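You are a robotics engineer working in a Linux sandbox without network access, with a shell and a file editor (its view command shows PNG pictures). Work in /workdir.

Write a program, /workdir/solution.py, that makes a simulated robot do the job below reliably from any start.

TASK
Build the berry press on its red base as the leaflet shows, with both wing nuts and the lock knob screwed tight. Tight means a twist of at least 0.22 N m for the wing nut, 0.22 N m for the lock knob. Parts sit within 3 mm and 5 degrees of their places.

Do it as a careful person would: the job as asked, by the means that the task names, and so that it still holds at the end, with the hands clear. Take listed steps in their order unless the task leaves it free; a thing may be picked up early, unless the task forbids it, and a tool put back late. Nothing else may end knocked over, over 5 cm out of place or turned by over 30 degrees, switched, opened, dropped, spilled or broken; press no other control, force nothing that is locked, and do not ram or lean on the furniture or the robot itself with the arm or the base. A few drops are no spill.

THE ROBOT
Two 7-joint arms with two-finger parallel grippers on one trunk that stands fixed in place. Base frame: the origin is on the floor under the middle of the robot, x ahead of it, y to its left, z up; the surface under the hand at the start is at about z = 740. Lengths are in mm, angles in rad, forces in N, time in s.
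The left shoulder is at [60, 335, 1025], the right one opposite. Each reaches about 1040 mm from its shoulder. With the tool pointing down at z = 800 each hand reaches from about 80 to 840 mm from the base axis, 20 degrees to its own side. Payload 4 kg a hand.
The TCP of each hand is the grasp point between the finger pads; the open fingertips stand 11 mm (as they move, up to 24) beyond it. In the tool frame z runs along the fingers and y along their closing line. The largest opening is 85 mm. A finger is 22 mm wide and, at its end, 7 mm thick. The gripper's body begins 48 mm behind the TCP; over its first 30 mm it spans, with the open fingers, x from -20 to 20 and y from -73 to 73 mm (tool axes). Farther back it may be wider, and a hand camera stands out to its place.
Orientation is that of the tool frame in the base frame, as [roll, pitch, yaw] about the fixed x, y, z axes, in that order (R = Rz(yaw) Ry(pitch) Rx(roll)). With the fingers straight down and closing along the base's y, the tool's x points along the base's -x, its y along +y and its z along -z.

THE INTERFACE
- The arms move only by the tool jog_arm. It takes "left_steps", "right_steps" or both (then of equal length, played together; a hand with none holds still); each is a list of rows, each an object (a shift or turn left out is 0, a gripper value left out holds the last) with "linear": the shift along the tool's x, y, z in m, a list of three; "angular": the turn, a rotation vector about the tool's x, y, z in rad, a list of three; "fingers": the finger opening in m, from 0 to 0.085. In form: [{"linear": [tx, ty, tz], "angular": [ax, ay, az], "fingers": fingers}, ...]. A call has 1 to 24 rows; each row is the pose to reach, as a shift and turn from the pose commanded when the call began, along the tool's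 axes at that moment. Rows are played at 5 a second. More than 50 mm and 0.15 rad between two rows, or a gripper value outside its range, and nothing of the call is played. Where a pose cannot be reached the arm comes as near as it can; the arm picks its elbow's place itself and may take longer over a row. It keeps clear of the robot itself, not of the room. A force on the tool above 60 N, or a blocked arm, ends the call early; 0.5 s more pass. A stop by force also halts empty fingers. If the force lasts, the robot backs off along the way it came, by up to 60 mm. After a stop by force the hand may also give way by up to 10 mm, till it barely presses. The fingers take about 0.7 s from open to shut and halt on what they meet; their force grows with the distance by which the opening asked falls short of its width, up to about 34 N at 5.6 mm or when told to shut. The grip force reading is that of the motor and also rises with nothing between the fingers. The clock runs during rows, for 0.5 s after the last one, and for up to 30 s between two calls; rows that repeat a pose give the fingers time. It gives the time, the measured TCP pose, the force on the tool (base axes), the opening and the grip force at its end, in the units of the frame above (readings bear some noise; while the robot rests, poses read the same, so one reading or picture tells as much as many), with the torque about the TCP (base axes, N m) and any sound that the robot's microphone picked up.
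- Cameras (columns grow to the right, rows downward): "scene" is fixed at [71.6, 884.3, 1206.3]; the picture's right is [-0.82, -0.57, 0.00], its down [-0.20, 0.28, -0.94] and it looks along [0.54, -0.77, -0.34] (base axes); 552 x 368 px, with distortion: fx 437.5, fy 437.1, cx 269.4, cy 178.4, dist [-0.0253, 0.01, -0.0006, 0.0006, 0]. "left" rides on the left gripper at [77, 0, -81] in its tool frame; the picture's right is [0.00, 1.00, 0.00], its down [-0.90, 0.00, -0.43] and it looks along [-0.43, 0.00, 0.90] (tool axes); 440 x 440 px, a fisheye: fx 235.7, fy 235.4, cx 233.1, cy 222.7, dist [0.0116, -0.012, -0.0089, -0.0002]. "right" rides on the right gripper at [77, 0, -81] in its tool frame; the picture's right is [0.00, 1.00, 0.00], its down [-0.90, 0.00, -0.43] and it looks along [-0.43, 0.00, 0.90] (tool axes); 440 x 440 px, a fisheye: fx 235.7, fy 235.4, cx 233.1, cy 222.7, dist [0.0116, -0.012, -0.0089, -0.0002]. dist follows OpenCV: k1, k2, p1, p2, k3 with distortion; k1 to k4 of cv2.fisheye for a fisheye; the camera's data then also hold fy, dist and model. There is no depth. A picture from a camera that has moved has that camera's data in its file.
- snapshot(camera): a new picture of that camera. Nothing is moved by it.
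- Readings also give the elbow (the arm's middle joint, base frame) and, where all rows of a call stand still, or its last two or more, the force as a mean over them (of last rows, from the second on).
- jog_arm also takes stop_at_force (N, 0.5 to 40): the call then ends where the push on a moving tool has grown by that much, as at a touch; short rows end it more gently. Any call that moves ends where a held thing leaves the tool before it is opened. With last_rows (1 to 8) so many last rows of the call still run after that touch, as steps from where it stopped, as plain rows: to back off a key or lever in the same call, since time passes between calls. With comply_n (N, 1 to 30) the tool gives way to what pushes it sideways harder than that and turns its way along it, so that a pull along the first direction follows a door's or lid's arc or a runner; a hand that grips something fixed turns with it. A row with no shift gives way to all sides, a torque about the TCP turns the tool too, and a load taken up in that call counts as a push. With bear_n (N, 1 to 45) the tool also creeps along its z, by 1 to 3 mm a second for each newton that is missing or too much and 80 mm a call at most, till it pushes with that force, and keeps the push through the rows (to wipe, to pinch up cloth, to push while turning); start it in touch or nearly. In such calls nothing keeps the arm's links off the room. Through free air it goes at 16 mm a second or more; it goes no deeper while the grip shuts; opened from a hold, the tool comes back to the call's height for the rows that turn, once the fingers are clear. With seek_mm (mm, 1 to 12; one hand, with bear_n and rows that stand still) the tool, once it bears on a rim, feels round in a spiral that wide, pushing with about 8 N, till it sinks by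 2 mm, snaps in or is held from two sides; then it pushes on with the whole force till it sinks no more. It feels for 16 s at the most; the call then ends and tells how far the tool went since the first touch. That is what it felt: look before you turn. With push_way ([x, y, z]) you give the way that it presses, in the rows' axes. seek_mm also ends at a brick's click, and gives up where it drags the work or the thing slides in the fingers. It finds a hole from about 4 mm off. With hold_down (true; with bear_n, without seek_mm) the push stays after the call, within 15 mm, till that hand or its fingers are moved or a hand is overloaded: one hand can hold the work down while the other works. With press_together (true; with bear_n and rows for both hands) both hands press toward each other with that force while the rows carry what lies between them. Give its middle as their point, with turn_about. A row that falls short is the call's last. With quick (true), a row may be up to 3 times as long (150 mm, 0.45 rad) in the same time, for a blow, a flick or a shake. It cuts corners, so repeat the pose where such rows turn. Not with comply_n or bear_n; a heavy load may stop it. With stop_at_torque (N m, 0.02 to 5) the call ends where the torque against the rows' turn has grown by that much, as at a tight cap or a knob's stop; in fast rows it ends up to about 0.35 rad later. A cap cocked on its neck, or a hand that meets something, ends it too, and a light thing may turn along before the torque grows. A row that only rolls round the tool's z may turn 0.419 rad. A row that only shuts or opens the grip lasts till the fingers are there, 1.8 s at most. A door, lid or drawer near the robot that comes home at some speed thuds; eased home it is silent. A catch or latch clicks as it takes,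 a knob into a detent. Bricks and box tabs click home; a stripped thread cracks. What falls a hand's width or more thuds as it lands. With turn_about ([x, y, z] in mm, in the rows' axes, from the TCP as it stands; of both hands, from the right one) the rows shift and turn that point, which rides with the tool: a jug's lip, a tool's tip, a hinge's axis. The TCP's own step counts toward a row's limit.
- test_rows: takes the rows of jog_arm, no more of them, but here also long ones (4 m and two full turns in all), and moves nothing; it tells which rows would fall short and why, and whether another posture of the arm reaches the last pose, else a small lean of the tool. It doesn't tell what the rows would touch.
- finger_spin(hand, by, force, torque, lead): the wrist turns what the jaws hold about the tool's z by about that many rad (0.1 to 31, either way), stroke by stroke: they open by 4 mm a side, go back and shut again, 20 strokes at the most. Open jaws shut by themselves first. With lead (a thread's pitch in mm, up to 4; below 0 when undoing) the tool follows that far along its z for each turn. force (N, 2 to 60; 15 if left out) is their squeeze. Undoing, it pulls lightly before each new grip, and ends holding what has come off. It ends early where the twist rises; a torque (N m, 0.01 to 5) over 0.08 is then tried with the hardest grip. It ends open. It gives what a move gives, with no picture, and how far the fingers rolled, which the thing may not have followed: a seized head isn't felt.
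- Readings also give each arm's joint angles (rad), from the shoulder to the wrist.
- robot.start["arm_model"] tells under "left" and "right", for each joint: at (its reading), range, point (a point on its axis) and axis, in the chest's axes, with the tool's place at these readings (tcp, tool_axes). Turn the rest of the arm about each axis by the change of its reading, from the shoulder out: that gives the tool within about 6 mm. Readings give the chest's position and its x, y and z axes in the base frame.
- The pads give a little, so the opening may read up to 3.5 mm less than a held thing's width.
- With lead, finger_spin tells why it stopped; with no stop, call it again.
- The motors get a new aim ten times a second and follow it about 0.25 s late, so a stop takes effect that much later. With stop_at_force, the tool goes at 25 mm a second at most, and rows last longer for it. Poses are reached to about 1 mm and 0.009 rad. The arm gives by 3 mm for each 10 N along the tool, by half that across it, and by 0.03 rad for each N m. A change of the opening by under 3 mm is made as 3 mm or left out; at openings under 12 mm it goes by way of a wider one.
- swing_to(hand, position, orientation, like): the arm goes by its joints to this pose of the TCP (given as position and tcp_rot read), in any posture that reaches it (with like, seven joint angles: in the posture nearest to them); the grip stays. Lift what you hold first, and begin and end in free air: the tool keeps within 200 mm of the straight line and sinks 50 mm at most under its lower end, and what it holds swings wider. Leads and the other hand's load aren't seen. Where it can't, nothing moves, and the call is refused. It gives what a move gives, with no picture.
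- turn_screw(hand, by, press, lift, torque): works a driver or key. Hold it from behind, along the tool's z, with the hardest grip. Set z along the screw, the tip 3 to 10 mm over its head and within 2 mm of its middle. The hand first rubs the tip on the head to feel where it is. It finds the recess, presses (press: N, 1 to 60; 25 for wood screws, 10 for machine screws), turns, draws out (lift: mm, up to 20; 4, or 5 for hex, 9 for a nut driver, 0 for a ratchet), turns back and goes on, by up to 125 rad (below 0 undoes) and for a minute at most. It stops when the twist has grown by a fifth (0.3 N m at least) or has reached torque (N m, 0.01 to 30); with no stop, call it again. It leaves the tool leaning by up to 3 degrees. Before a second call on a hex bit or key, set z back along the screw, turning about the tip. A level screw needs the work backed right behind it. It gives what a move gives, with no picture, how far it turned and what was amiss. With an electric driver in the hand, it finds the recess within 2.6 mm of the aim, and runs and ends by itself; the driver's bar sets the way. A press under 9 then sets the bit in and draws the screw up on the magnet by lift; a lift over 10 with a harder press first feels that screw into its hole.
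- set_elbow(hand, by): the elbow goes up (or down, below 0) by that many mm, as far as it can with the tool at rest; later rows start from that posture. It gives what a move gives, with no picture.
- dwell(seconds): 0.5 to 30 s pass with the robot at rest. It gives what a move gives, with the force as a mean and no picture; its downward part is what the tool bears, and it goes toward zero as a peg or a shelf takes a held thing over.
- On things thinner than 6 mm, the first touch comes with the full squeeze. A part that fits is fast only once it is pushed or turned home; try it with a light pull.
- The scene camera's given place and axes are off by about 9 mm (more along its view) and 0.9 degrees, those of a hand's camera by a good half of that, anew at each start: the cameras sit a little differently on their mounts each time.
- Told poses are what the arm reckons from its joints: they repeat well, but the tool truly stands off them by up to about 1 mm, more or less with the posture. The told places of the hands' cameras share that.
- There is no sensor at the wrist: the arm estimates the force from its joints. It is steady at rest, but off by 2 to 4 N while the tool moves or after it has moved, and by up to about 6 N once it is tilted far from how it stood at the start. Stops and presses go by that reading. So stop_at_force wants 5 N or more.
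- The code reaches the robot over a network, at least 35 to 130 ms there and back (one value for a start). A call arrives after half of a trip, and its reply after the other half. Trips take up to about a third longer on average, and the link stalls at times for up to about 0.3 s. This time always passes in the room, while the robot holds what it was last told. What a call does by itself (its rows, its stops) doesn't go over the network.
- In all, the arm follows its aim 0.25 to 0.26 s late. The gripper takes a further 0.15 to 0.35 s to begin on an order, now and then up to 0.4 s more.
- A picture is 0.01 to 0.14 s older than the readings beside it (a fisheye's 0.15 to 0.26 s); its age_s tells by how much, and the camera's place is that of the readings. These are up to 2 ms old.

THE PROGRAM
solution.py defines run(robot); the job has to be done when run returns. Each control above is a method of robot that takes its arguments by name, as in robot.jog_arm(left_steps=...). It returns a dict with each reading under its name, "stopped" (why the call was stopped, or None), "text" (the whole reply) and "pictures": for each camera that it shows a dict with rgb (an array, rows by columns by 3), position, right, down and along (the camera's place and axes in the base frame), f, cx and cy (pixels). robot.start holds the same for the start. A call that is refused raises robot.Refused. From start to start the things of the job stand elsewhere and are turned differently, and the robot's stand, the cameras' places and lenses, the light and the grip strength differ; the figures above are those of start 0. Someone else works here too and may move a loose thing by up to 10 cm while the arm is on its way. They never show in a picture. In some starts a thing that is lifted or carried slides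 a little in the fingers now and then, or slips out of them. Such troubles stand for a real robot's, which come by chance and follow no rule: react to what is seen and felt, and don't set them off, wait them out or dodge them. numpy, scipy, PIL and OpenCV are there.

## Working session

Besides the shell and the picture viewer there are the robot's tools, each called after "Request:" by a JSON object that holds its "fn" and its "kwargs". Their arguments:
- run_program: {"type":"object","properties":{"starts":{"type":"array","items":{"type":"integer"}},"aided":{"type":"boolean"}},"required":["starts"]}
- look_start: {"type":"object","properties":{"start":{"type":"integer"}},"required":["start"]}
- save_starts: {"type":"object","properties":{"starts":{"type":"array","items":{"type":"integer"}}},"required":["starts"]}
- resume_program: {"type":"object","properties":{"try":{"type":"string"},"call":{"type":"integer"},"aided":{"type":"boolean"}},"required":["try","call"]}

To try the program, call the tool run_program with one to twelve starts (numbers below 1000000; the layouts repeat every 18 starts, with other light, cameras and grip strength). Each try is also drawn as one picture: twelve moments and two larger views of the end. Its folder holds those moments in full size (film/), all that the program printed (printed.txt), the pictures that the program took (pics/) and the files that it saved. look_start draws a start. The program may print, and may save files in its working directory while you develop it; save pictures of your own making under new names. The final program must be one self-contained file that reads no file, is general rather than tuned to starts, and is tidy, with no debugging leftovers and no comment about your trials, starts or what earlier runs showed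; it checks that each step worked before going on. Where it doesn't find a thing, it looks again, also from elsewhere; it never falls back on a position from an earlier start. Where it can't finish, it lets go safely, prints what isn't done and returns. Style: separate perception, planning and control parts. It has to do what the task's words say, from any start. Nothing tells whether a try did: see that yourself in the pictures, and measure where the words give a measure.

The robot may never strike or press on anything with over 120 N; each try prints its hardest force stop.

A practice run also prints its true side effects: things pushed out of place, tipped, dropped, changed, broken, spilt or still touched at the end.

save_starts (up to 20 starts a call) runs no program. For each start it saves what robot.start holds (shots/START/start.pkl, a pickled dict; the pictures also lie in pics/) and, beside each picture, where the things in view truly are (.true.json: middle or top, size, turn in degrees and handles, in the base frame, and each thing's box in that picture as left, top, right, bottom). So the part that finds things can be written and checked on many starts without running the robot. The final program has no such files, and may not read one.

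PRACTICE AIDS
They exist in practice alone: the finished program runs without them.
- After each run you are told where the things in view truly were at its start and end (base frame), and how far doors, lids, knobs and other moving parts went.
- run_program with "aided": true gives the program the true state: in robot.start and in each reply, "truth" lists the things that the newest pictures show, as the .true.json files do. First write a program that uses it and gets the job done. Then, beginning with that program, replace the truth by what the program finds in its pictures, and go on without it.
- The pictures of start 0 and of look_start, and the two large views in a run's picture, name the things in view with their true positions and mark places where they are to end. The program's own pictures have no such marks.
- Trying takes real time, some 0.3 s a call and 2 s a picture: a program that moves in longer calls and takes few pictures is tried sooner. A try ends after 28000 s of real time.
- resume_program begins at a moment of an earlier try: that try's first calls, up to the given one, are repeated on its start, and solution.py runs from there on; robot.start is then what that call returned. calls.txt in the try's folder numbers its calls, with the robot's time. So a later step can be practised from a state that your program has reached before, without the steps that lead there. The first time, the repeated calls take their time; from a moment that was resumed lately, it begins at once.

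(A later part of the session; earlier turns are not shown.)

```bash
cd /workdir; cat src/c_perception.py | sed -n 1,330p
```

```text
# ======================================================================================
# Perception: cameras, edge fits of the models, and the search for things on the table
# ======================================================================================

CAMERA = pose([77, 0, -81], np.array([[0, -0.90266, -0.43035], [1, 0, 0], [0, -0.43035, 0.90266]]))
TABLE_COLOUR = np.array([180.0, 150.0, 110.0])
TO_CHANNELS = np.array([[1, 1, 1], [3, -3, 0], [0, 3, -3]], np.float32).T / 3
# Outline of the open gripper as its own camera sees it: ends of straight pieces, tool frame.
GRIPPER_OUTLINE = np.reshape([
    8.98, -48.67, 9.74, 8.61, -44.75, 9.78, 3.08, -43.3, 12.18, -9.84, -43.47, 12.43,
    -13.01, -43.48, 6.42, -12.99, -43.43, -23.51, 9.33, -44.89, 3.1, 9.29, -44.91, -0.3,
    5.07, -57.07, -3.06, 5.46, -56.9, -22.69, 5.55, -66.94, -32.54, 5.6, -62.05, -30.77,
    10.42, -74.77, -42.83, 10.76, -72.39, -58.59, 10.6, -71.14, -34.5, 10.65, -69.44, -34.16,
    15.65, -39.83, -55.76, 15.79, -31.72, -65.22, -13.4, -62.26, -44.49, -13.51, -59.91, -63.26,
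    6.24, -22.41, -53.11, 6.42, -20.51, -51.61, 6.26, -19.08, -50.66, 6.1, -16.32, -49.43,
    8.55, -13.67, -48.18, 8.63, -7.7, -48.24, 8.64, -4.81, -49.1, 8.74, -0.34, -50.33], (-1, 2, 3))
OUTLINE_BIAS = pose([0.85, 0, 0], Y * -0.0015)


def told_pose(picture):
    u, _, vt = np.linalg.svd(np.column_stack([picture['right'], picture['down'], picture['along']]))
    return pose(picture['position'], u @ vt)


def tint_of(name, channels):
    """How well (0..1) colours, given as brightness, red - green and green - blue, suit a tint."""
    light = channels[..., 0]
    red, yellow = channels[..., 1] / (light + 12), channels[..., 2] / (light + 12)
    if name == 'red':
        return ramp(red - 1.5 * yellow, 0.0, 0.3)
    if name == 'oak':
        return ramp(red, 0.08, 0.16) * ramp(yellow - 0.4 * red, 0, 0.05) * ramp(yellow - red, 0.3, 0.2)
    if name == 'brass':
        return ramp(yellow, 0.42, 0.6)
    if name == 'black':
        return ramp(light, 115, 80) * ramp(np.maximum(red, yellow), 0.2, 0.1)
    return ramp(light, 60, 90) * ramp(np.maximum(red, yellow), 0.21, 0.13)


class View:
    """A picture with its camera's pose and the grippers that may stand in the way."""

    def __init__(self, picture, camera, grippers=()):
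        self.camera, self.eye, self.grippers = camera, camera[:3, 3], grippers
        self.focal = np.array([picture['f'], picture['fy']])
        self.centre = np.array([picture['cx'], picture['cy']])
        self.dist, self.fisheye = np.array(picture['dist'], float), picture['model'] == 'fisheye'
        self.rgb = picture['rgb']
        self.gain, self.margin = np.ones(3), 0.0

    def wary(self, margin):
        """The same view, but blind close beside things in front, whose outlines are easily taken for those behind."""
        view = copy.copy(self)
        view.margin = margin
        return view

    @property
    def channels(self):
        return cv2.transform(self.rgb.astype(np.float32), (TO_CHANNELS.T * self.gain).astype(np.float32))

    def project(self, points):
        p = (points - self.eye) @ self.camera[:3, :3]
        k = self.dist
        if self.fisheye:
            off = np.hypot(p[..., 0], p[..., 1]) + 1e-9
            angle = np.arctan2(off, p[..., 2])
            a2 = np.minimum(angle, 1.2) ** 2
            scale = angle * (1 + a2 * (k[0] + a2 * (k[1] + a2 * (k[2] + a2 * k[3])))) / off
        else:
            depth = np.maximum(p[..., 2], 1e-3)
            r2 = np.minimum((p[..., 0] ** 2 + p[..., 1] ** 2) / depth ** 2, 2)
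            scale = (1 + r2 * (k[0] + r2 * k[1])) / depth
        return p[..., :2] * scale[..., None] * self.focal + self.centre

    def in_frame(self, pixels):
        u, v = pixels[..., 0], pixels[..., 1]
        inside = (u > 3) & (v > 3) & (u < self.rgb.shape[1] - 4) & (v < self.rgb.shape[0] - 4)
        return inside & (np.hypot(u - self.centre[0], v - self.centre[1]) < 236) if self.fisheye else inside

    def sees(self, points, others=()):
        """Which points are in the picture and hidden by no gripper and none of the other things."""
        seen = self.in_frame(self.project(points))
        for width, T in self.grippers:
            if seen.any():
                back = inverse(T)
                seen[seen] = ~gripper_shape(width).hides(carry(back, points[seen]), carry(back, self.eye), -0.7)
        for other, aside in itertools.product(others, {-self.margin, self.margin}):
            seen[seen] = ~other.hides(points[seen], self.eye + aside * self.camera[:3, 0])
        return seen

    @staticmethod
    def sample(image, pixels, how=cv2.INTER_LINEAR):
        flat = pixels.astype(np.float32).reshape(len(pixels), -1, 2)
        return cv2.remap(image, flat, None, how).reshape(pixels.shape[:-1] + image.shape[2:])

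    def colours(self, pixels, how=cv2.INTER_LINEAR):
        return (self.sample(self.rgb, pixels, how) * self.gain).astype(np.float32) @ TO_CHANNELS

    def balance(self, table):
        """Scale the colours so that the bare table top looks the same in every picture."""
        top = carry(table, lattice(np.arange(-330, 331, 15), np.arange(-540, 541, 15), [0]))
        top = top[norm(top - self.eye) < 600]
        top = top[self.sees(top)]
        if len(top) > 30:
            rgb = self.sample(self.rgb, self.project(top)).astype(float) + 1
            warm = rgb[(rgb[:, 0] > 1.15 * rgb[:, 2]) & (rgb[:, 1] > 0.7 * rgb[:, 0])]
            if len(warm) > 20:
                self.gain = TABLE_COLOUR / np.median(warm[warm[:, 1] >= np.percentile(warm[:, 1], 30)], axis=0)

    def edges_near(self, points, tangents, reach):
        """Edges across the given lines: the lines' normals, and offsets (px) and weights of edges."""
        pixels = self.project(points)
        along = unit(self.project(points + 0.05 * tangents) - pixels)
        normal = along[:, ::-1] * [1, -1]
        steps = np.arange(-reach - 1.5, reach + 1.51, 0.5)
        spots = pixels[:, None, None] + normal[:, None, None] * steps[:, None, None] \
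            + along[:, None, None] * np.array([-1.2, 0, 1.2])[:, None]
        profile = self.colours(spots, cv2.INTER_CUBIC).mean(2)
        slope = norm(profile[:, 3:] - profile[:, :-3]) / np.sqrt((profile[:, 3:, 0] + profile[:, :-3, 0] + 30) / 110)
        before, here, after = slope[:, :-2], slope[:, 1:-1], slope[:, 2:]
        peak = (here >= before) & (here > after)
        offset = steps[2:-3] + 0.25 + 0.25 * peak * (before - after) / np.minimum(before - 2 * here + after, -1e-6)
        return normal, offset, peak * here ** 2 / (here ** 2 + 64)

    def slopes(self, points, normal):
        """How far (px) each point moves along its normal for each mm that it is shifted."""
        pixels = self.project(points)
        return np.column_stack([((self.project(points + 0.01 * axis) - pixels) * normal).sum(1) for axis in (X, Y, Z)]) * 100


def settle_on_edges(jacobian, offsets, weights, width, prior, pull):
    """The step that lays lines on the edges near them, and the certainty of that step."""
    step = np.zeros(len(prior))
    for _ in range(6):
        near = weights * np.exp(-0.5 * ((offsets - (jacobian @ step)[:, None]) / width) ** 2)
        found = near.sum(1)
        target = (near * offsets).sum(1) / (found + 1e-9)
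        weighted = jacobian.T * (found / (found + 0.15) / width ** 2)
        certainty = weighted @ jacobian + prior
        step = np.linalg.solve(certainty, weighted @ target + prior @ pull)
    return step, certainty


def calibrate_mount(pictures):
    """The camera's pose on its hand, from the outline of the open gripper in its pictures."""
    grey = np.sort([p['rgb'].mean(2, dtype=np.float32) for p in pictures], axis=0)[len(pictures) // 2:].mean(0)
    picture = dict(pictures[0], rgb=np.dstack([grey] * 3))
    pieces = np.vstack([GRIPPER_OUTLINE, GRIPPER_OUTLINE * [1, -1, 1]])
    run = pieces[:, 1] - pieces[:, 0]
    points = np.vstack([pieces[:, 0] + share * run for share in (0.1, 0.5, 0.9)])
    tangents = np.tile(unit(run), (3, 1))

    def view(error):
        return View(picture, CAMERA @ pose(error[:3], error[3:] / 300))

    error, random = np.zeros(6), np.random.RandomState(0)
    normal = view(error).edges_near(points, tangents, 1)[0]
    slope = np.dstack([cv2.Sobel(cv2.GaussianBlur(grey, (0, 0), 1.3), cv2.CV_32F, *d) for d in ((1, 0), (0, 1))])
    for spread in (1, 0.4, 0.15):
        tries = error + random.randn(1200, 6) * [5, 5, 5, 3, 3, 3] * spread
        found = View.sample(slope, np.array([view(e).project(points) for e in tries]))
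        error = tries[np.sqrt(abs((found * normal).sum(2))).sum(1).argmax()]
    for width in (2, 1.5, 1, 0.7, 0.6):
        pixels = view(error).project(points)
        normal, offsets, weights = view(error).edges_near(points, tangents, np.ceil(3 * width))
        weights[(pixels[:, 1] > 434) | (norm(pixels - view(error).centre) > 244)] = 0
        jacobian = np.column_stack([((view(error + 1e-3 * e).project(points) - pixels) * normal).sum(1) * 1e3
                                    for e in np.eye(6)])
        error = error + settle_on_edges(jacobian, offsets, weights, width, np.eye(6) / 25, -error)[0]
    return view(error).camera @ OUTLINE_BIAS


def camera_pose(picture, tool, mount):
    """The camera's pose; both told orientations are rounded, so their mean is used."""
    return pose(tool[:3, 3], blend(tool, told_pose(picture) @ inverse(CAMERA), 0.5)[:3, :3]) @ mount


class Thing:
    """A thing of some kind at a pose, with the evidence for it."""

    def __init__(self, kind, T):
        self.kind, self.pose = kind, T
        self.support = self.colour = self.shown = 0.0
        self.views = []

    @property
    def middle(self):
        return carry(self.pose, self.kind.middle)

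    @property
    def score(self):
        return self.support * (0.3 + 0.7 * self.colour) * min(1, 0.6 + self.shown)

    def hides(self, points, eye):
        hidden = np.zeros(len(points), bool)
        ray = points - eye
        share = np.clip(ray @ (self.middle - eye) / (ray ** 2).sum(1), 0, 1)
        near = norm(eye + share[:, None] * ray - self.middle) < self.kind.radius
        if near.any():
            back = inverse(self.pose)
            hidden[near] = self.kind.shape.hides(carry(back, points[near]), carry(back, eye))
        return hidden

    def gap(self, points, radii=0.0, cap=1.0):
        """Free room between balls and the thing, at most `cap`."""
        gaps = np.full(len(points), float(cap))
        radii = np.broadcast_to(radii, len(points))
        away = points - self.middle
        near = np.nonzero(np.einsum('ij,ij->i', away, away) < (self.kind.radius + radii + cap) ** 2)[0]
        if len(near):
            gaps[near] = self.kind.shape.gap(carry(inverse(self.pose), points[near]), radii[near], cap)
        return gaps

    def lines_in(self, view, others):
        """The thing's lines that the view shows, in the thing's frame."""
        eye = carry(inverse(self.pose), view.eye)
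        points, tangents = self.kind.shape.outline(eye)
        keep = (norm(np.cross(tangents, unit(points - eye))) > 0.25) & ~self.kind.shape.hides(points, eye)
        whole = keep.sum()
        keep[keep] = view.sees(carry(self.pose, points[keep]), others)
        return points[keep], tangents[keep], keep.sum() / max(whole, 1)

    def fit(self, views, spread, others=(), widths=(2.5, 1.5, 1, 0.7), axes=np.eye(3)):
        """Lay the model on the edges in the views. `spread`: how far the pose may be off,
        in mm along and rad about the axes."""
        first, middle = self.pose, self.middle
        both = np.kron(np.eye(2), axes)
        prior = both @ np.diag(1 / np.square(spread)) @ both.T
        for turn, width in enumerate(widths):
            if turn in (0, len(widths) - 2):
                shown = [(view, *self.lines_in(view, others)[:2]) for view in views]
            rows = []
            for view, points, tangents in shown:
                if len(points) > 2:
                    points = carry(self.pose, points)
                    normal, *edges = view.edges_near(points, tangents @ self.pose[:3, :3].T, np.ceil(3 * width))
                    slopes = view.slopes(points, normal)
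                    rows.append((np.hstack([slopes, np.cross(points - self.middle, slopes)]), *edges))
            if not rows:
                break
            pull = np.r_[middle - self.middle, turn_between(self.pose, first)]
            step, certainty = settle_on_edges(*(np.vstack(part) for part in zip(*rows)), width, prior, pull)
            self.pose = shifted(turned(self.pose, step[3:], self.middle), step[:3])
            self.doubt = np.sqrt(np.diag(np.linalg.inv(certainty)))
        return self.judge(views, others)

    def judge(self, views, others=()):
        """Measure how much of the model lies on edges, and how well the colour suits."""
        support, colour, self.shown, tinted = [], [], 0.0, self.kind.tinted(self.pose)
        for view in views:
            points, tangents, share = self.lines_in(view, others)
            if len(points) < 3:
                continue
            self.shown += share / len(views)
            _, offsets, weights = view.edges_near(carry(self.pose, points), tangents @ self.pose[:3, :3].T, 2)
            support.append((weights * np.exp(-0.5 * (offsets / 0.8) ** 2)).max(1))
            spots = tinted[view.sees(tinted, others)]
            if len(spots):
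                colour.append(tint_of(self.kind.tint, view.colours(view.project(spots))))
        self.support = np.concatenate(support).mean() if support else 0.0
        self.colour = np.concatenate(colour).mean() if colour else float(len(tinted) == 0)
        return self


class Flat:
    """A view cast on the table top, in cells of a window: colours, edge directions, their weight,
    and the height up to which known things cover each cell."""

    def __init__(self, view, window, cell, low, high, table, known):
        self.eye, self.low, self.cell = carry(inverse(window), view.eye) / cell, low, cell
        x, y = np.meshgrid(np.arange(low[0], high[0]), np.arange(low[1], high[1]))
        points = carry(window, np.dstack([x, y, 0 * x]) * cell)
        blurred = cv2.GaussianBlur(view.channels, (0, 0), max(0.4 * view.focal[0] / self.eye[2], 0.4))
        self.colours = view.sample(blurred, view.project(points))
        coarse = points[::4, ::4]
        seen = view.sees(coarse.reshape(-1, 3)).reshape(coarse.shape[:2])
        seen = ndimage.binary_erosion(seen).repeat(4, 0).repeat(4, 1)[:len(x), :len(x.T)]
        self.weight = (seen * (self.eye[2] * cell / norm(points - view.eye)) ** 3).astype(np.float32)
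        dx, dy = (cv2.Sobel(self.colours, cv2.CV_32F, *d, scale=1 / 8) for d in ((1, 0), (0, 1)))
        xx, yy, xy = (dx * dx).sum(2), (dy * dy).sum(2), (dx * dy).sum(2)
        on_table = (abs(carry(inverse(table.pose), points)[..., :2]) < TABLE_HALF).all(2)
        strength = (0.4 + 0.6 * on_table.astype(np.float32)) / (xx + yy + 0.15 * (self.colours[..., 0] + 15))
        self.cover = np.zeros(x.shape, np.float32)
        solids = []
        for thing in [table, *known]:
            T = inverse(window) @ thing.pose
            spots, tangents, _ = thing.lines_in(view, ())
            cv2.polylines(strength, self.cast(carry(T, spots[:, None] + tangents[:, None] * [[-5], [5]])), False, 0, 2)
            solids += [carry(T, solid) for solid in thing.kind.shape.solids]
        for solid in sorted(solids, key=lambda solid: solid[:, 2].max()):
            cv2.fillConvexPoly(self.cover, cv2.convexHull(self.cast(solid)), solid[:, 2].max())
        self.edges = np.dstack([(xx - yy) * strength, 2 * xy * strength])

    def cast(self, points):
        points = points / self.cell
        scale = self.eye[2] / np.maximum(self.eye[2] - points[..., 2:], 0.2 * self.eye[2])
        return np.round(self.eye[:2] + (points[..., :2] - self.eye[:2]) * scale - self.low).astype(np.int32)

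    def tint(self, name):
        """How well each cell suits a tint; oak is told by being deeper in colour than the wood around it."""
        suits = tint_of(name, self.colours)
        if name == 'oak':
            depth = (self.colours[..., 1] + self.colours[..., 2]) / (self.colours[..., 0] + 12)
            around = cv2.blur(np.dstack([depth * suits, suits]) * self.weight[..., None], (int(90 / self.cell),) * 2)
            suits = suits * ramp(depth - around[..., 0] / (around[..., 1] + 1e-6), -0.01, 0.06)
        return suits[..., None]

    def lifted(self, image, height, size):
        """The weighted image, and its weight, as it lies on a level plane at this height."""
        weight = (self.weight * (self.cover < height + 4))[..., None]
        scale = self.eye[2] / max(self.eye[2] - height / self.cell, 1)
        origin = self.eye[:2] - (size // 2 + self.eye[:2]) * scale - self.low
        return cv2.warpAffine(np.dstack([image * weight, weight]), np.c_[np.eye(2) * scale, origin], tuple(size),
                              flags=cv2.INTER_LINEAR | cv2.WARP_INVERSE_MAP)


class Evidence:
    """Edges and colours from several views, laid together on level planes over a window."""

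    def __init__(self, views, window, half, cell, table, known=(), border=130):
        self.window, self.cell = window, cell
        self.reach, self.border = np.round(np.array(half) / cell).astype(int), int(border / cell)
        self.flats, self.layers = [], {}
        edge = self.reach + self.border
        for view in views:
            eye = carry(inverse(window), view.eye) / cell
            low = np.maximum(np.minimum(-edge, -1.5 * edge - 0.5 * eye[:2]), eye[:2] - 2 * eye[2])
            high = np.minimum(np.maximum(edge, 1.5 * edge - 0.5 * eye[:2]), eye[:2] + 2 * eye[2])
```

```bash
cd /workdir; cat src/c_perception.py | sed -n 330,660p
```

```text
            high = np.minimum(np.maximum(edge, 1.5 * edge - 0.5 * eye[:2]), eye[:2] + 2 * eye[2])
            if (high - low).min() > 10:
                self.flats.append(Flat(view, window, cell, low, high, table, known))

    def gather(self, images, height):
        """The mean of the views' images at a height over the table, and how well that is seen."""
        size = 2 * (self.reach + self.border) + 1
        total = sum(flat.lifted(image, height, size) for flat, image in zip(self.flats, images))
        return cv2.split(total / (total[..., -1:] + 0.1))

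    def edges(self, height):
        height = 3 * round(height / 3)
        if height not in self.layers:
            self.layers[height] = self.gather([flat.edges for flat in self.flats], height)
        return self.layers[height]

    def add(self, total, layer, offset, share):
        x, y = round(offset[0] / self.cell) + self.border, round(offset[1] / self.cell) + self.border
        cv2.scaleAdd(layer[y:y + total.shape[0], x:x + total.shape[1]], share, total, total)

    def search(self, kind, rests, count):
        """The best guesses for a thing of this kind that lies in one of the given ways."""
        if not self.flats:
            return []
        tints = kind.tint and [flat.tint(kind.tint) - 0.4 for flat in self.flats]
        tint_at = functools.lru_cache(None)(lambda height: self.gather(tints, height)[0])
        guesses = []
        for rest in rests:
            points, angles = top_lines(kind, rest)
            tinted = kind.tinted(rest)
            best = np.full(tuple(2 * self.reach[::-1] + 1), -1, np.float32)
            best_yaw = np.zeros_like(best)
            for yaw in yaws_of(kind, rest, 1.6 * self.cell):
                spin, score = pose(turn=Z * yaw), np.zeros_like(best)
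                for k, (point, angle) in enumerate(zip(carry(spin, points).tolist(), angles + 2 * yaw)):
                    cos, sin, shown = self.edges(point[2])
                    self.add(score, cos, point, np.cos(angle) / len(points))
                    self.add(score, sin, point, np.sin(angle) / len(points))
                    if k % 3 == 0:
                        self.add(score, shown, point, -0.6 / len(points))
                for point in carry(spin, tinted).tolist():
                    self.add(score, tint_at(6 * round(point[2] / 6 + 0.4)), point, 0.6 / len(tinted))
                best_yaw[score > best] = yaw
                np.maximum(best, score, best)
            rows, columns = np.nonzero(best == cv2.dilate(best, np.ones((int(16 / self.cell) | 1,) * 2)))
            for rank, k in enumerate(np.argsort(-best[rows, columns])[:count]):
                at = (np.array([columns[k], rows[k]]) - self.reach) * self.cell
                T = self.window @ pose([*at, 0], Z * best_yaw[rows[k], columns[k]]) @ rest
                guesses.append((best[rows[k], columns[k]] + 0.2 * (rank == 0 and any(rest is r for r in kind.rests)), T))
        return [T for _, T in sorted(guesses, key=lambda guess: -guess[0])]


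def top_lines(kind, rest, most=56):
    """Level lines of a lying thing that show from above: points and doubled angles of their normals."""
    shape = kind.shape.moved(rest)
    points, tangents = shape.outline(np.array([1.0, 2.0, 3000.0]))
    shown = np.mean([~shape.hides(points, eye) for eye in circle(150, 400, 6, 0.3)], axis=0)
    keep = np.nonzero((shown > 0.7) & (abs(tangents[:, 2]) < 0.6))[0]
    keep = np.random.RandomState(0).permutation(keep)[:most]
    return points[keep], 2 * np.arctan2(tangents[keep, 1], tangents[keep, 0]) + np.pi


def yaws_of(kind, rest, step):
    """The turns on the table that look different, `step` mm apart at the thing's far end."""
    if kind.round and abs(rest[2, 2]) > 0.99:
        return [0.0]
    twice = any(np.allclose(HALF_TURN @ rest, rest @ twin, atol=0.1) for twin in kind.twins)
    span = np.pi if twice else 2 * np.pi
    far = min(norm(carry(rest, kind.corners)[:, :2]).max(), 90)
    return np.linspace(0, span, int(span * far / step) + 1, endpoint=False)


LEVEL = np.array([5, 5, 0.3, 0.005, 0.005, 0.1])
FLAT = np.array([5, 5, 0.002, 1e-5, 1e-5, 0.1])
LOOSE = np.array([5, 5, 6, 0.2, 0.2, 0.1])
CLOSE_WIDTHS = (4, 2.5, 1.5, 1, 0.7)


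def nearest_views(views, point, most=5):
    """The nearest views that have the point in their frame."""
    views = [view for view in views if view.in_frame(view.project(point))]
    return sorted(views, key=lambda view: norm(view.eye - point))[:most]


def clashes(thing, others):
    """Whether the thing would stand inside the table or one of the others."""
    skin = carry(thing.pose, thing.kind.skin)
    if skin[:, 2].min() < TABLE_Z - 5:
        return True
    for other in others:
        if norm(other.middle - thing.middle) < other.kind.radius + thing.kind.radius:
            deep = -7 if other.kind in (REST, LEAFLET) and thing.score > 0.52 else -3
            inner = (other.gap(np.vstack([skin, carry(thing.pose, thing.kind.core)])) < deep).sum()
            inner += (thing.gap(carry(other.pose, np.vstack([other.kind.skin, other.kind.core]))) < deep).sum()
            if inner > 3 or norm(other.middle - thing.middle) < 10 and other.kind is thing.kind:
                return True
    return False


def best_fit(kind, T, views, others, widths=(2.5, 1.5, 1, 0.7)):
    """Fit a guess, level as it is unless it clearly fits better when let loose."""
    thing = Thing(kind, T)
    views = nearest_views(views, thing.middle)
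    thing.fit(views, LEVEL, others, widths)
    if kind.leans and len(views) > 1 and thing.score > 0.2:
        loose = Thing(kind, T).fit(views, LOOSE, others, widths[:1] + widths)
        if loose.score > thing.score + 0.02:
            thing = loose
    if kind is BASE and thing.score > 0.3:
        turns = [Thing(kind, thing.pose @ pose(turn=Z * k * np.pi / 4)).judge(views, others) for k in range(8)]
        thing = max(turns, key=lambda t: t.score).fit(views, LEVEL, others, widths[1:])
    thing.views = views
    return thing


def reconsider(thing, others):
    """Try a doubtful fit in the poses that it is easily mistaken for."""
    first = thing
    for mistake in thing.kind.mistakes if 0.2 < thing.score < 0.56 and len(thing.views) > 1 else ():
        other = Thing(thing.kind, first.pose @ mistake).fit(first.views, LOOSE, others, CLOSE_WIDTHS)
        if other.score > thing.score + 0.02 and not clashes(other, others):
            other.views, thing = first.views, other
    return thing


def shake(thing, others, rounds):
    """Try to better a doubtful fit from disturbed poses."""
    random = np.random.RandomState(1)
    for _ in range(rounds):
        T = shifted(turned(thing.pose, random.randn(3) * 0.12, thing.middle), random.randn(3) * 4)
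        other = Thing(thing.kind, T).fit(thing.views, LOOSE, others)
        if other.score > thing.score + 0.005 and not clashes(other, others):
            other.views, thing = thing.views, other
    return thing


def plausible(kind, T, table, others):
    """Whether a guess has its weight over the table and is not for the most part inside another thing."""
    core = carry(T, kind.core)
    on_table = (abs(carry(inverse(table.pose), core.mean(0))[:2]) < TABLE_HALF).all()
    return on_table and not any((other.gap(core) < 0).mean() > 0.3 for other in others)


def least_score(thing):
    """The score from which a fit is believed. It is higher where no colour backs it, and for staves,
    for which wood grain and wooden holders are easily taken."""
    return 0.42 if thing.kind is STAVE or not len(thing.kind.tinted(thing.pose)) else 0.3


def find_things(views, window, half, cell, wanted, table, known):
    """Search a window of the table for so many things of each kind as `wanted` says."""
    found = []
    for least, leaning in ((0.56, False), (0.52, True), (0, True)):
        missing = {kind: count - sum(t.kind is kind for t in found) for kind, count in wanted.items()}
        if not any(missing.values()):
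            break
        evidence = Evidence(views, window, half, cell, table, known + found)
        fits = []
        for kind, count in missing.items():
            if count:
                guesses = evidence.search(kind, kind.rests + leaning * kind.leans, count + 3)
                guesses = [T for T in guesses if plausible(kind, T, table, known + found)]
                tried = [best_fit(kind, T, views, known + found) for T in guesses[:count + 1 + len(kind.rests) + 9 * leaning]]
                tried.sort(key=lambda t: -t.score)
                fits += [reconsider(t, known + found) if leaning and k < count + 2 else t for k, t in enumerate(tried)]
        for thing in sorted(fits, key=lambda t: -t.score):
            if missing[thing.kind] and thing.shown > 0.1 and plausible(thing.kind, thing.pose, table, known + found):
                if leaning and thing.kind.leans and 0.35 < thing.score < 0.62 and len(thing.views) > 1:
                    thing = shake(thing, known + found, 6)
                if thing.score > max(least, least_score(thing)) and not clashes(thing, known + found):
                    found.append(thing)
                    missing[thing.kind] -= 1
    return found


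def find_leaflet(views, table):
    evidence = Evidence(views, table.pose, TABLE_HALF - [100, 250], 5.0, table, border=270)
    fits = [Thing(LEAFLET, T).fit(views, LEVEL * [4, 4, 9, 4, 4, 1], widths=(6, 4, 3, 2, 1))
            for T in evidence.search(LEAFLET, LEAFLET.rests, 5)]
    return max(fits, key=lambda thing: thing.score)


def find_rest(bar, views, table, others):
    """The crossbar's rest, where the bar lies on it and hides most of it."""
    views = nearest_views(views, bar.middle)
    evidence = Evidence(views, pose([*bar.middle[:2], TABLE_Z]), (60, 60), 2.0, table, others)
    fits = [best_fit(REST, T, views, others) for T in evidence.search(REST, REST.rests, 8)]
    return sorted(fits, key=lambda thing: thing.score)[-1:]


def guess_table(pictures):
    """The table's rough pose, from where the pictures show light wood and the red strips at its ends."""
    cell = 8.0
    x, y = np.meshgrid(np.arange(-500, 1500, cell), np.arange(-1500, 1500, cell))
    plane = np.dstack([x, y, 0 * x + TABLE_Z])
    votes = 0
    for picture in pictures:
        view = View(picture, told_pose(picture))
        hue, depth, light = cv2.split(cv2.cvtColor(cv2.GaussianBlur(view.rgb, (0, 0), 0.8), cv2.COLOR_RGB2HSV))
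        warm = (hue > 11) & (hue < 28) & (depth > 43) & (light > 40)
        masks = np.dstack([warm & (light > 0.72 * np.percentile(light[warm], 92)),
                           ((hue < 7) | (hue > 167)) & (depth > 63), light > 0]) & (light > 45)[..., None]
        if view.fisheye:
            masks[290:] = False
        ahead = (plane - view.eye) @ view.camera[:3, 2:3] > 0
        votes = votes + view.sample(masks.astype(np.float32), view.project(plane)) * ahead
    wood, red, seen = cv2.split(votes)
    wood, red = (2 * wood - seen + red) / np.maximum(seen, 1), red / np.maximum(seen, 1)
    around = np.dstack(np.meshgrid(*[np.arange(-800, 801, cell)] * 2))

    def best_place(yaw):
        deep, wide = abs(around @ heading(yaw)[:2]), abs(around @ heading(yaw + np.pi / 2)[:2])
        top = (deep < 350) & (wide < 600)
        strips = top & (wide > 555)
        expected = 1.0 * (top & ~strips) - 0.7 * ((deep < 290) & (wide < 495)) - ((deep < 410) & (wide < 660) & ~top)
        score = sum(cv2.filter2D(image, -1, kernel.astype(np.float32), borderType=cv2.BORDER_CONSTANT)
                    for image, kernel in ((wood, expected), (red, 4 * strips)))
        return score.max(), yaw, plane.reshape(-1, 3)[score.argmax()].tolist()

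    yaw = max(map(best_place, np.radians(np.arange(-88, 90, 4))))[1]
    _, yaw, at = max(map(best_place, yaw + np.radians(np.arange(-3, 3.1, 0.5))))
    return Thing(TABLE, pose(at, Z * yaw))


def level_poses(thing):
    """The poses in which a thing can rest on the bare table where it is, and how far off each is (mm)."""
    kind = thing.kind
    for rest, twin in itertools.product(kind.rests, kind.twins):
        up = thing.pose[:3, :3] @ (rest @ twin)[2, :3]
        T = turned(thing.pose, unit(np.cross(up, Z)) * np.arccos(np.clip(up[2], -1, 1)), thing.middle)
        T = shifted(T, Z * (TABLE_Z - carry(T, kind.corners)[:, 2].min()))
        if abs(T[2, :3] @ (rest @ twin)[2, :3]) > 0.99:
            yield T, norm(carry(T, kind.corners) - carry(thing.pose, kind.corners)).max()


def laid_level(thing):
    return min(level_poses(thing), key=lambda pair: pair[1])


def settle(thing, others):
    """Lay a thing level, unless it shows clearly that it leans on something."""
    T, off = laid_level(thing)
    if off < 2.5 or not thing.kind.leans:
        thing.pose = T if thing.kind is not LEAFLET else thing.pose
    elif off < 12 and thing.views:
        level = Thing(thing.kind, T).fit(thing.views, FLAT, others)
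        propped = any(other.gap(carry(thing.pose, thing.kind.skin), 0, 3).min() < 3 for other in others)
        if level.score > thing.judge(thing.views, others).score - (0.01 if propped else 0.08) and not clashes(level, others):
            thing.pose = laid_level(level)[0]


def refit(thing, views, others):
    """A fresh fit of a thing in closer views; it keeps its tilt and height if it lies level, unless it has clearly rolled."""
    fresh = Thing(thing.kind, thing.pose).fit(views, FLAT, others, CLOSE_WIDTHS)
    rolled = [Thing(NUT, T).fit(views, FLAT, others, CLOSE_WIDTHS) for T, off in level_poses(thing) if thing.kind is NUT and 3 < off < 20]
    fresh = max([fit for fit in rolled if fit.support > fresh.support + 0.03] or [fresh], key=lambda fit: fit.support)
    fresh.views = views + thing.views[:3]
    if laid_level(thing)[1] > 0.5:
        both = Thing(thing.kind, thing.pose).fit(fresh.views, LOOSE, others, CLOSE_WIDTHS).judge(views, others)
        if both.score > fresh.score - 0.03:
            both.views, fresh = fresh.views, both
    return fresh


def fit_standing(kind, T, views, others):
    """Fit a part of the press that was last known at T, but may have been nudged along the table."""
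    best = Thing(kind, T).fit(views, [2, 2, 0.6, 0.002, 0.002, 0.01], others, CLOSE_WIDTHS[1:])
    if best.support < 0.5 and best.shown > 0.12:
        fits = [Thing(kind, shifted(T, by)).fit(views, LEVEL, others, CLOSE_WIDTHS) for by in (*circle(6, 0, 4), *circle(14, 0, 8))]
        best = max([fit for fit in fits if fit.support > max(best.support + 0.12, 0.5)] or [best], key=lambda fit: fit.support)
    return best


def most_likely(kind, T, views, others, steady, loose, guesses, axes=np.eye(3), pinch=None):
    """Fit a thing that ought to be at T, give or take `steady`. Another pose has to fit clearly better,
    the more so the farther it takes the thing from where it is pinched."""
    views = [view.wary(6) for view in views]
    best = Thing(kind, T).fit(views, steady, others, CLOSE_WIDTHS[2:], axes)
    needed = best.support + 0.08
    for guess in [T, *guesses]:
        if best.support < 0.72:
            other = Thing(kind, guess).fit(views, loose, others, CLOSE_WIDTHS, axes)
            slid = 0 if pinch is None else norm(carry(other.pose @ inverse(T), pinch) - pinch)
            merit = other.support - 0.012 * max(slid - 5, 0)
            if merit > needed and other.shown > 0.3:
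                best, needed = other, merit + 0.02
    best.views = views
    return best


def fit_in_hand(kind, T, tool, pinch, view, others, doubt):
    """Fit a held thing that was last known at T; it may have slid, or swung about the pinched spot.
    The knob's tilt does not show from above, and its weight has no lever."""
    steady = doubt * np.array([1, 0.6, 1, 0.008, 0.008, 0.008])
    loose = np.array([3, 0.6, 3, 0.03, 0.1, 0.03]) * np.repeat([1, {KNOB: 0.05, NUT: 3}.get(kind, 1)], 3)
    swings = (0,) if kind is KNOB else (0, 0.15, -0.15, 0.35, -0.35, 0.6, -0.6)
    guesses = [shifted(turned(T, swing * tool[:3, 1], pinch), -Z * slide) for swing in swings for slide in (0, 6)]
    return most_likely(kind, T, [view], others, steady, loose, guesses[1:], tool[:3, :3], pinch)


def fit_on_seat(kind, T, views, others):
    """Fit a part that ought to sit at T, but may have stuck higher up, aslant or beside its seat."""
    middle, spin = carry(T, kind.middle), 0.25 if kind is NUT else 0.02
    guesses = [shifted(T, Z * up) for up in (4, 8, 13, 19)]
    guesses += [shifted(turned(T, 0.12 * axis, middle), Z * 0.1 * kind.radius) for axis in (T[:3, 0], -T[:3, 0], T[:3, 1], -T[:3, 1])]
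    guesses += [shifted(T, T[:3, 0] * out + Z * up) for out in (-16, -9, 9, 16) for up in (6, 15) if kind is STAVE]
    guesses += [T @ pose(turn=Z * k * np.pi / 8) for k in range(1, 8) if kind is NUT]
    return most_likely(kind, T, views, others, [1, 1, 0.8, 0.008, 0.008, spin], [3, 3, 4, 0.08, 0.08, spin + 0.1], guesses)


def fit_on_thread(kind, T, sink, views, others):
    """Fit a nut or knob that was put on at T, however far it has been screwed down since."""
    guesses = [shifted(T, -Z * sink * share) @ pose(turn=Z * k * np.pi / 8) for k in range(1 if kind.round else 8) for share in (0, 0.5, 1)]
    fits = [Thing(kind, guess).fit(views, [1, 1, 2, 0.008, 0.008, 0.2], others, CLOSE_WIDTHS[1:]) for guess in guesses]
    return max(fits, key=lambda fit: fit.score)


def misfit(kind, T, wanted):
    """How far a part at T is from its seat, as a share of what counts as seated. The seat holds it
    sideways once it is down, so its height tells most."""
    turn = turn_between(wanted, T) * [1, 1, not (kind.round or kind is NUT)]
    return max(norm((carry(T, kind.middle) - carry(wanted, kind.middle)) / [5.5, 5.5, 2.8]), norm(turn) / 0.07)
```

```bash
cd /workdir; cat src/b_models.py
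```

```text
# ======================================================================================
# Models: the parts of the press, the things around it and the gripper (mm)
# ======================================================================================

TABLE_Z = 740.0
TABLE_HALF = np.array([350.0, 609.0])
SLOT_RADIUS, SLOT_TOP, FLOOR = 57.0, 63.0, 40.0
POST_X, POST_SHOULDER, POST_TOP = 106.0, 190.0, 218.0
BAR_HEIGHT = POST_SHOULDER - 16
NUT_ROLL = 0.36  # how far a nut on its side rolls till a wing meets the table
HALF_TURN = pose(turn=Z * np.pi)


class Kind:
    """A sort of thing: its shape, its colour at the `core` points (or on a `cap` that shows while it stands),
    how it can lie on the table (`rests`) or on other things (`leans`), and the poses of itself that
    look the same (`twins`; `round` about z) or much alike (`mistakes`)."""

    def __init__(self, name, shape, tint, core, rests=((0, 0, 0),), leans=(), twins=(), mistakes=(), round=False, cap=None):
        self.name, self.shape, self.tint, self.mistakes, self.round, self.cap = name, shape, tint, mistakes, round, cap
        self.core = np.reshape(core, (-1, 3)).astype(float)
        self.corners = np.vstack(shape.solids)
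        self.low, self.high = self.corners.min(0), self.corners.max(0)
        self.middle = (self.low + self.high) / 2
        self.radius = norm(self.corners - self.middle).max()
        self.skin = np.vstack([self.corners, shape.marks[:, :3], shape.outline(np.array([1e4, 0, 0]))[0]])
        self.twins = [np.eye(4)] + list(twins)
        self.rests = [self.laid(pose(turn=turn)) for turn in rests]
        self.leans = [shifted(self.laid(pose(turn=turn) @ self.rests[0]), Z * up) for turn, up in leans]

    def laid(self, T):
        """The pose T with the thing's middle over the origin and its lowest point at z = 0."""
        middle = carry(T, self.middle)
        return shifted(T, [-middle[0], -middle[1], -carry(T, self.corners)[:, 2].min()])

    def tinted(self, T):
        """The points at which the thing shows its colour in the pose T."""
        if self.tint is None or self.cap is not None and T[2, 2] < 0.5:
            return np.zeros((0, 3))
        return carry(T, self.core if self.cap is None else self.cap)


def lattice(xs, ys, zs):
    return np.stack(np.meshgrid(xs, ys, zs), -1).reshape(-1, 3)


def along_x(shape, z):
    return shape.moved(pose([0, 0, z], Y * np.pi / 2))


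def base_kind():
    tan = np.tan(np.pi / 8)
    side = [[[r, s * r * tan, z] for r, s in ((47.4, -1), (47.4, 1), (67.2, 1), (67.2, -1))] for z in (FLOOR, SLOT_TOP)]
    slot = (Shape([np.vstack(side)]) + lines(side[1][:2]) + lines(side[1][2:])
            + lines(oblong(50.7, 63.2, -18.3, 18.3, SLOT_TOP), 5, True))
    tray = drum(87, 33, FLOOR, sides=24).plain() + tube(82.7, 87, FLOOR, 52) + ring(82.7, 52, 8) + ring(87, 52, 8)
    post = drum(8, 50, POST_SHOULDER, 8) + drum(3.6, POST_SHOULDER, POST_TOP, 3)
    post = post.moved(pose([POST_X, 0, 0])) + box(84, 122, -14, 14, 30, 50).plain()
    leg = Shape([np.vstack([circle(10.5, 0, 8) + 97 * X, oblong(57, 79, -10, 10, 33)])]).moved(pose(turn=Z * np.pi / 4))
    lip = np.array([[-16, -84, 38], [-9, -109, 37], [9, -109, 37], [16, -84, 38]], float)
    spout = Shape([np.vstack([lip, lip - 6 * Z])]) + lines(lip)
    core = np.vstack([circle(65, 60, 8), lattice([-118, -94, 94, 118], [-9, 9], [45]), lattice([-5, 5], [-104, -96], [35])])
    shape = slot.repeated(8) + tray + post.repeated(2) + leg.repeated(4) + spout
    return Kind('base', shape, 'red', core)


def stave_kind():
    body = [oblong(-6, 6, -18, 18, z) for z in (-53.5, 53.5)]
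    ends = [oblong(-4, 4, -16, 16, z) for z in (-57.5, 57.5)]
    shape = Shape([np.vstack(body + ends)]) + lines(ends[0], 5, True) + lines(ends[1], 5, True)
    shape = sum((lines(pair) for pair in zip(*body)), shape + lines(body[0], 7, True) + lines(body[1], 7, True))
    over = pose(turn=X * np.pi)
    leans = [(Y * 0.13, 0), (Y * 0.27, 0), (Y * 0.43, 0), (X * 0.4, 0), (X * 0.9, 0),
             (Y * 0, 12), (Y * 0.15, 12), (Y * 0, 23), (Y * 0, 32)]
    return Kind('stave', shape, 'oak', lattice([0], [-11, 11], np.linspace(-48, 48, 6)),
                rests=[Y * np.pi / 2, X * np.pi / 2, (0, 0, 0)], leans=leans, twins=[HALF_TURN, over, over @ HALF_TURN],
                mistakes=[pose(turn=Z * roll) for roll in (-0.5, 0.5)] + [pose(Z * by) for by in (-14, 14)])


def hoop_kind():
    shape = (tube(54.5, 71.5, 19, 23, 24) + tube(69, 72.3, 0, 19, 24)
             + ring(54.5, 23) + ring(71.5, 23) + ring(72.3, 0, 10))
    return Kind('hoop', shape, 'steel', circle(63, 22, 12), leans=[(Y * 0.12, 0), (Y * 0.3, 0), (Y * 0, 32)], round=True)


def sleeve_kind():
    wall = drum(46.5, 0, 125)
    shape = tube(43, 46.5, 0, 125, 24) + Shape(marks=wall.marks, rounds=wall.rounds) + ring(43, 125) + ring(43, 0)
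    return Kind('sleeve', shape, None, np.vstack([circle(44.7, z, 6) for z in (5, 120)]), rests=[(0, 0, 0), Y * np.pi / 2],
                twins=[pose(Z * 125, X * np.pi)], round=True)


def plunger_kind():
    stem = drum(15.3, 15, 125)
    shape = drum(41.7, 0, 15, sides=24) + Shape(stem.solids, rounds=stem.rounds) + drum(16, 125, 128, 3)
    core = np.vstack([circle(25, 8, 6), lattice([0], [0], [35, 65, 95, 120])])
    return Kind('plunger', shape, 'steel', core, rests=[(0, 0, 0), Y * 1.8], leans=[(Y * 1.57, 0), (Y * 1.3, 0)],
                mistakes=[pose(Z * by) for by in (-36, -24, -12, 12, 24, 36)], round=True, cap=circle(7, 128, 4))


def crossbar_kind():
    holes = ring(4.3, 31, 2).moved(pose([POST_X, 0, 0])).repeated(2)
    spindle = (drum(7, 0, 16) + drum(13, 31, 41, 3) + drum(7, 41, 66) + drum(11, 66, 70, 3)
               + box(-5, 5, -5, 5, 70, 85) + drum(3, 85, 99, 3))
    core = lattice([-90, -65, -40, 40, 65, 90, -117, 117], [-7, 7], [25])
    return Kind('crossbar', box(-121, 121, -15, 15, 16, 31, 7) + holes + spindle, 'red', core,
                rests=[(0, 0, 0), X * np.pi / 2], twins=[HALF_TURN],
                leans=[(X * 0, 10), (X * 0.25, 6), (X * 0.6, 0), (Y * 0.13, 0)],
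                mistakes=[turned(np.eye(4), X * k * np.pi / 4, 23.5 * Z) for k in range(1, 8)])


def nut_kind():
    outline = [(8.6, 3.4), (18.5, 8.1), (21.8, 20.7), (16.8, 24.5), (8.4, 13)]
    faces = [[[x, y, z] for x, z in outline] for y in (-1.7, 1.7)]
    wing = Shape([np.vstack(faces)]) + lines(faces[0], 2.5) + lines(faces[1], 2.5)
    shape = drum(9.2, 0, 13, 2.5, 16) + ring(4.5, 0, 2.5) + ring(4.5, 13, 2.5) + wing.repeated(2)
    core = [[x * s, 0, z] for x, z in ((5, 3), (6, 9), (13, 10), (16, 14), (17, 19)) for s in (-1, 1)]
    on_side = [(pose(turn=X * np.pi / 2) @ pose(turn=Z * roll))[:3, :3] for roll in (0, NUT_ROLL, -NUT_ROLL)]
    return Kind('wing nut', shape, 'brass', core, rests=[*on_side, (0, 0, 0), X * np.pi], twins=[HALF_TURN])


def handle_kind():
    rod = along_x(drum(3.8, 11.5, 50), 9.25)
    arm = Shape(rod.solids, rounds=rod.rounds) + ball(9, [58, 0, 9.25])
    hole = lines(oblong(-5.2, 5.2, -5.2, 5.2, 0), 3, True) + lines(oblong(-5.2, 5.2, -5.2, 5.2, 18.5), 3, True)
    core = np.vstack([lattice([-8, 8], [-8, 8], [12]), lattice([-61, -55, 55, 61], [-3, 3], [9.25])])
    over = pose([0, 0, 18.5], X * np.pi)
    return Kind('handle', box(-11.5, 11.5, -11.5, 11.5, 0, 18.5, 4) + hole + arm.repeated(2), 'black', core,
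                rests=[(0, 0, 0), X * np.pi / 2], leans=[(Y * 0.1, 0), (Y * 0.3, 0), (Y * 0, 32)],
                twins=[HALF_TURN, over, over @ HALF_TURN])


def knob_kind():
    dome = Shape([np.vstack([circle(14.4, 24.1, 12), circle(7, 27.5, 12)])])
    core = np.vstack([circle(10, 20, 6), [[0, 0, 20], [0, 0, 5]]])
    return Kind('lock knob', drum(7.7, 0, 13.8, 3) + drum(14.4, 13.8, 24.1, 3) + dome, 'black', core,
                rests=[(0, 0, 0), X * np.pi, Y * 1.12], round=True)


def rack_kind():
    socket = box(-12.5, 12.5, -24.4, 24.4, 9.6, 31.6).plain()
    socket += lines(oblong(-12.5, 12.5, -24.4, 24.4, 31.6), 9, True) + lines(oblong(-7.3, 7.3, -19.3, 19.3, 31.6), 9, True)
    sockets = (socket.moved(pose(at)) for at in lattice([-63, -21, 21, 63], [-34, 34], [0]))
    return Kind('rack', sum(sockets, box(-81.5, 81.5, -62, 62, 0, 9.6, 12)), None,
                lattice([-70, 0, 70], [-50, 0, 50], [5]), twins=[HALF_TURN])


def rest_kind():
    shape = box(-81, 81, -24, 24, 0, 5) + box(59, 81, -24, 24, 5, 25).repeated(2)
    return Kind('rest', shape, None, lattice([-70, -25, 25, 70], [-18, 18], [3]), twins=[HALF_TURN])


def leaflet_kind():
    sheet = pose([0, 0, 19], Y * 0.59)
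    edges = lines([[0, -210, 150], [0, -210, 0], [0, 210, 0], [0, 210, 150]], 15).moved(sheet)
    stand = np.vstack([oblong(0, 170, -210, 210, 0), carry(sheet, lattice([0], [-210, 210], [0, 297]))])
    return Kind('leaflet', Shape([stand]) + edges, 'steel', carry(sheet, lattice([0], [-200, -105, 0, 105, 200], [8, 95])))


def table_kind():
    x, y = TABLE_HALF
    strips = lines([[-x, 560, 0], [x, 560, 0]], 15).repeated(2)
    return Kind('table', box(-x, x, -y, y, -30, 0).plain() + lines(oblong(-x, x, -y, y, 0), 15, True) + strips, None, [0, 0, -9])


BASE, STAVE, HOOP, SLEEVE, PLUNGER = base_kind(), stave_kind(), hoop_kind(), sleeve_kind(), plunger_kind()
CROSSBAR, NUT, HANDLE, KNOB = crossbar_kind(), nut_kind(), handle_kind(), knob_kind()
RACK, REST, LEAFLET, TABLE = rack_kind(), rest_kind(), leaflet_kind(), table_kind()
FRAME = Kind('frame', BASE.shape + CROSSBAR.shape.moved(pose(Z * BAR_HEIGHT)), 'red', BASE.core)
STOCK = {BASE: 1, HOOP: 1, CROSSBAR: 1, SLEEVE: 1, PLUNGER: 1, RACK: 1, HANDLE: 1, KNOB: 1, NUT: 2, STAVE: 8, REST: 1}


def fingertip(width):
    """How far the fingertips stand beyond the TCP at this opening."""
    return np.sqrt(57.5 ** 2 - (37 - (85.4 - width) / 2) ** 2) - 33


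def finger_links(width):
    """One finger's links as (y, z) end points with their half widths in x."""
    y, tip = width / 2, fingertip(width)
    elbow = np.interp(width, [0, 36, 56, 85], [55, 60, 62, 62]), np.interp(width, [0, 36, 56, 85], [-62, -72, -77, -87])
    return [((y + 13, tip - 42), (y + 26, tip - 50), 14), ((y + 26, tip - 52), elbow, 14),
            ((13, -77), (y + 7.5, tip - 44.5), 19.5), (elbow, (31, -84), 14)]


@functools.lru_cache(maxsize=None)
def gripper_shape(width):
    """The part of the gripper that can hide things from a camera, in the tool frame."""
    y, tip = width / 2, fingertip(width)
    solids = [lattice([-11, 11], [y, y + 7], [tip - 37.5, tip]), lattice([-8, 8], [y + 6, y + 13.5], [tip - 45, tip - 6])]
    for a, b, half in finger_links(width):
        solids.append(np.array([[x, end[0] + dy, end[1] + dz] for x in (-half, half) for end in (a, b)
                                for dy, dz, _ in circle(6.5, 0, 6)]))
    palm = np.vstack([oblong(-15, 15, -23, 23, -48), oblong(-22, 22, -42, 42, -80), oblong(-38, 38, -42, 42, -105)])
    return Shape(solids).repeated(2) + Shape([palm]) + drum(45, -330, -105).plain()
```

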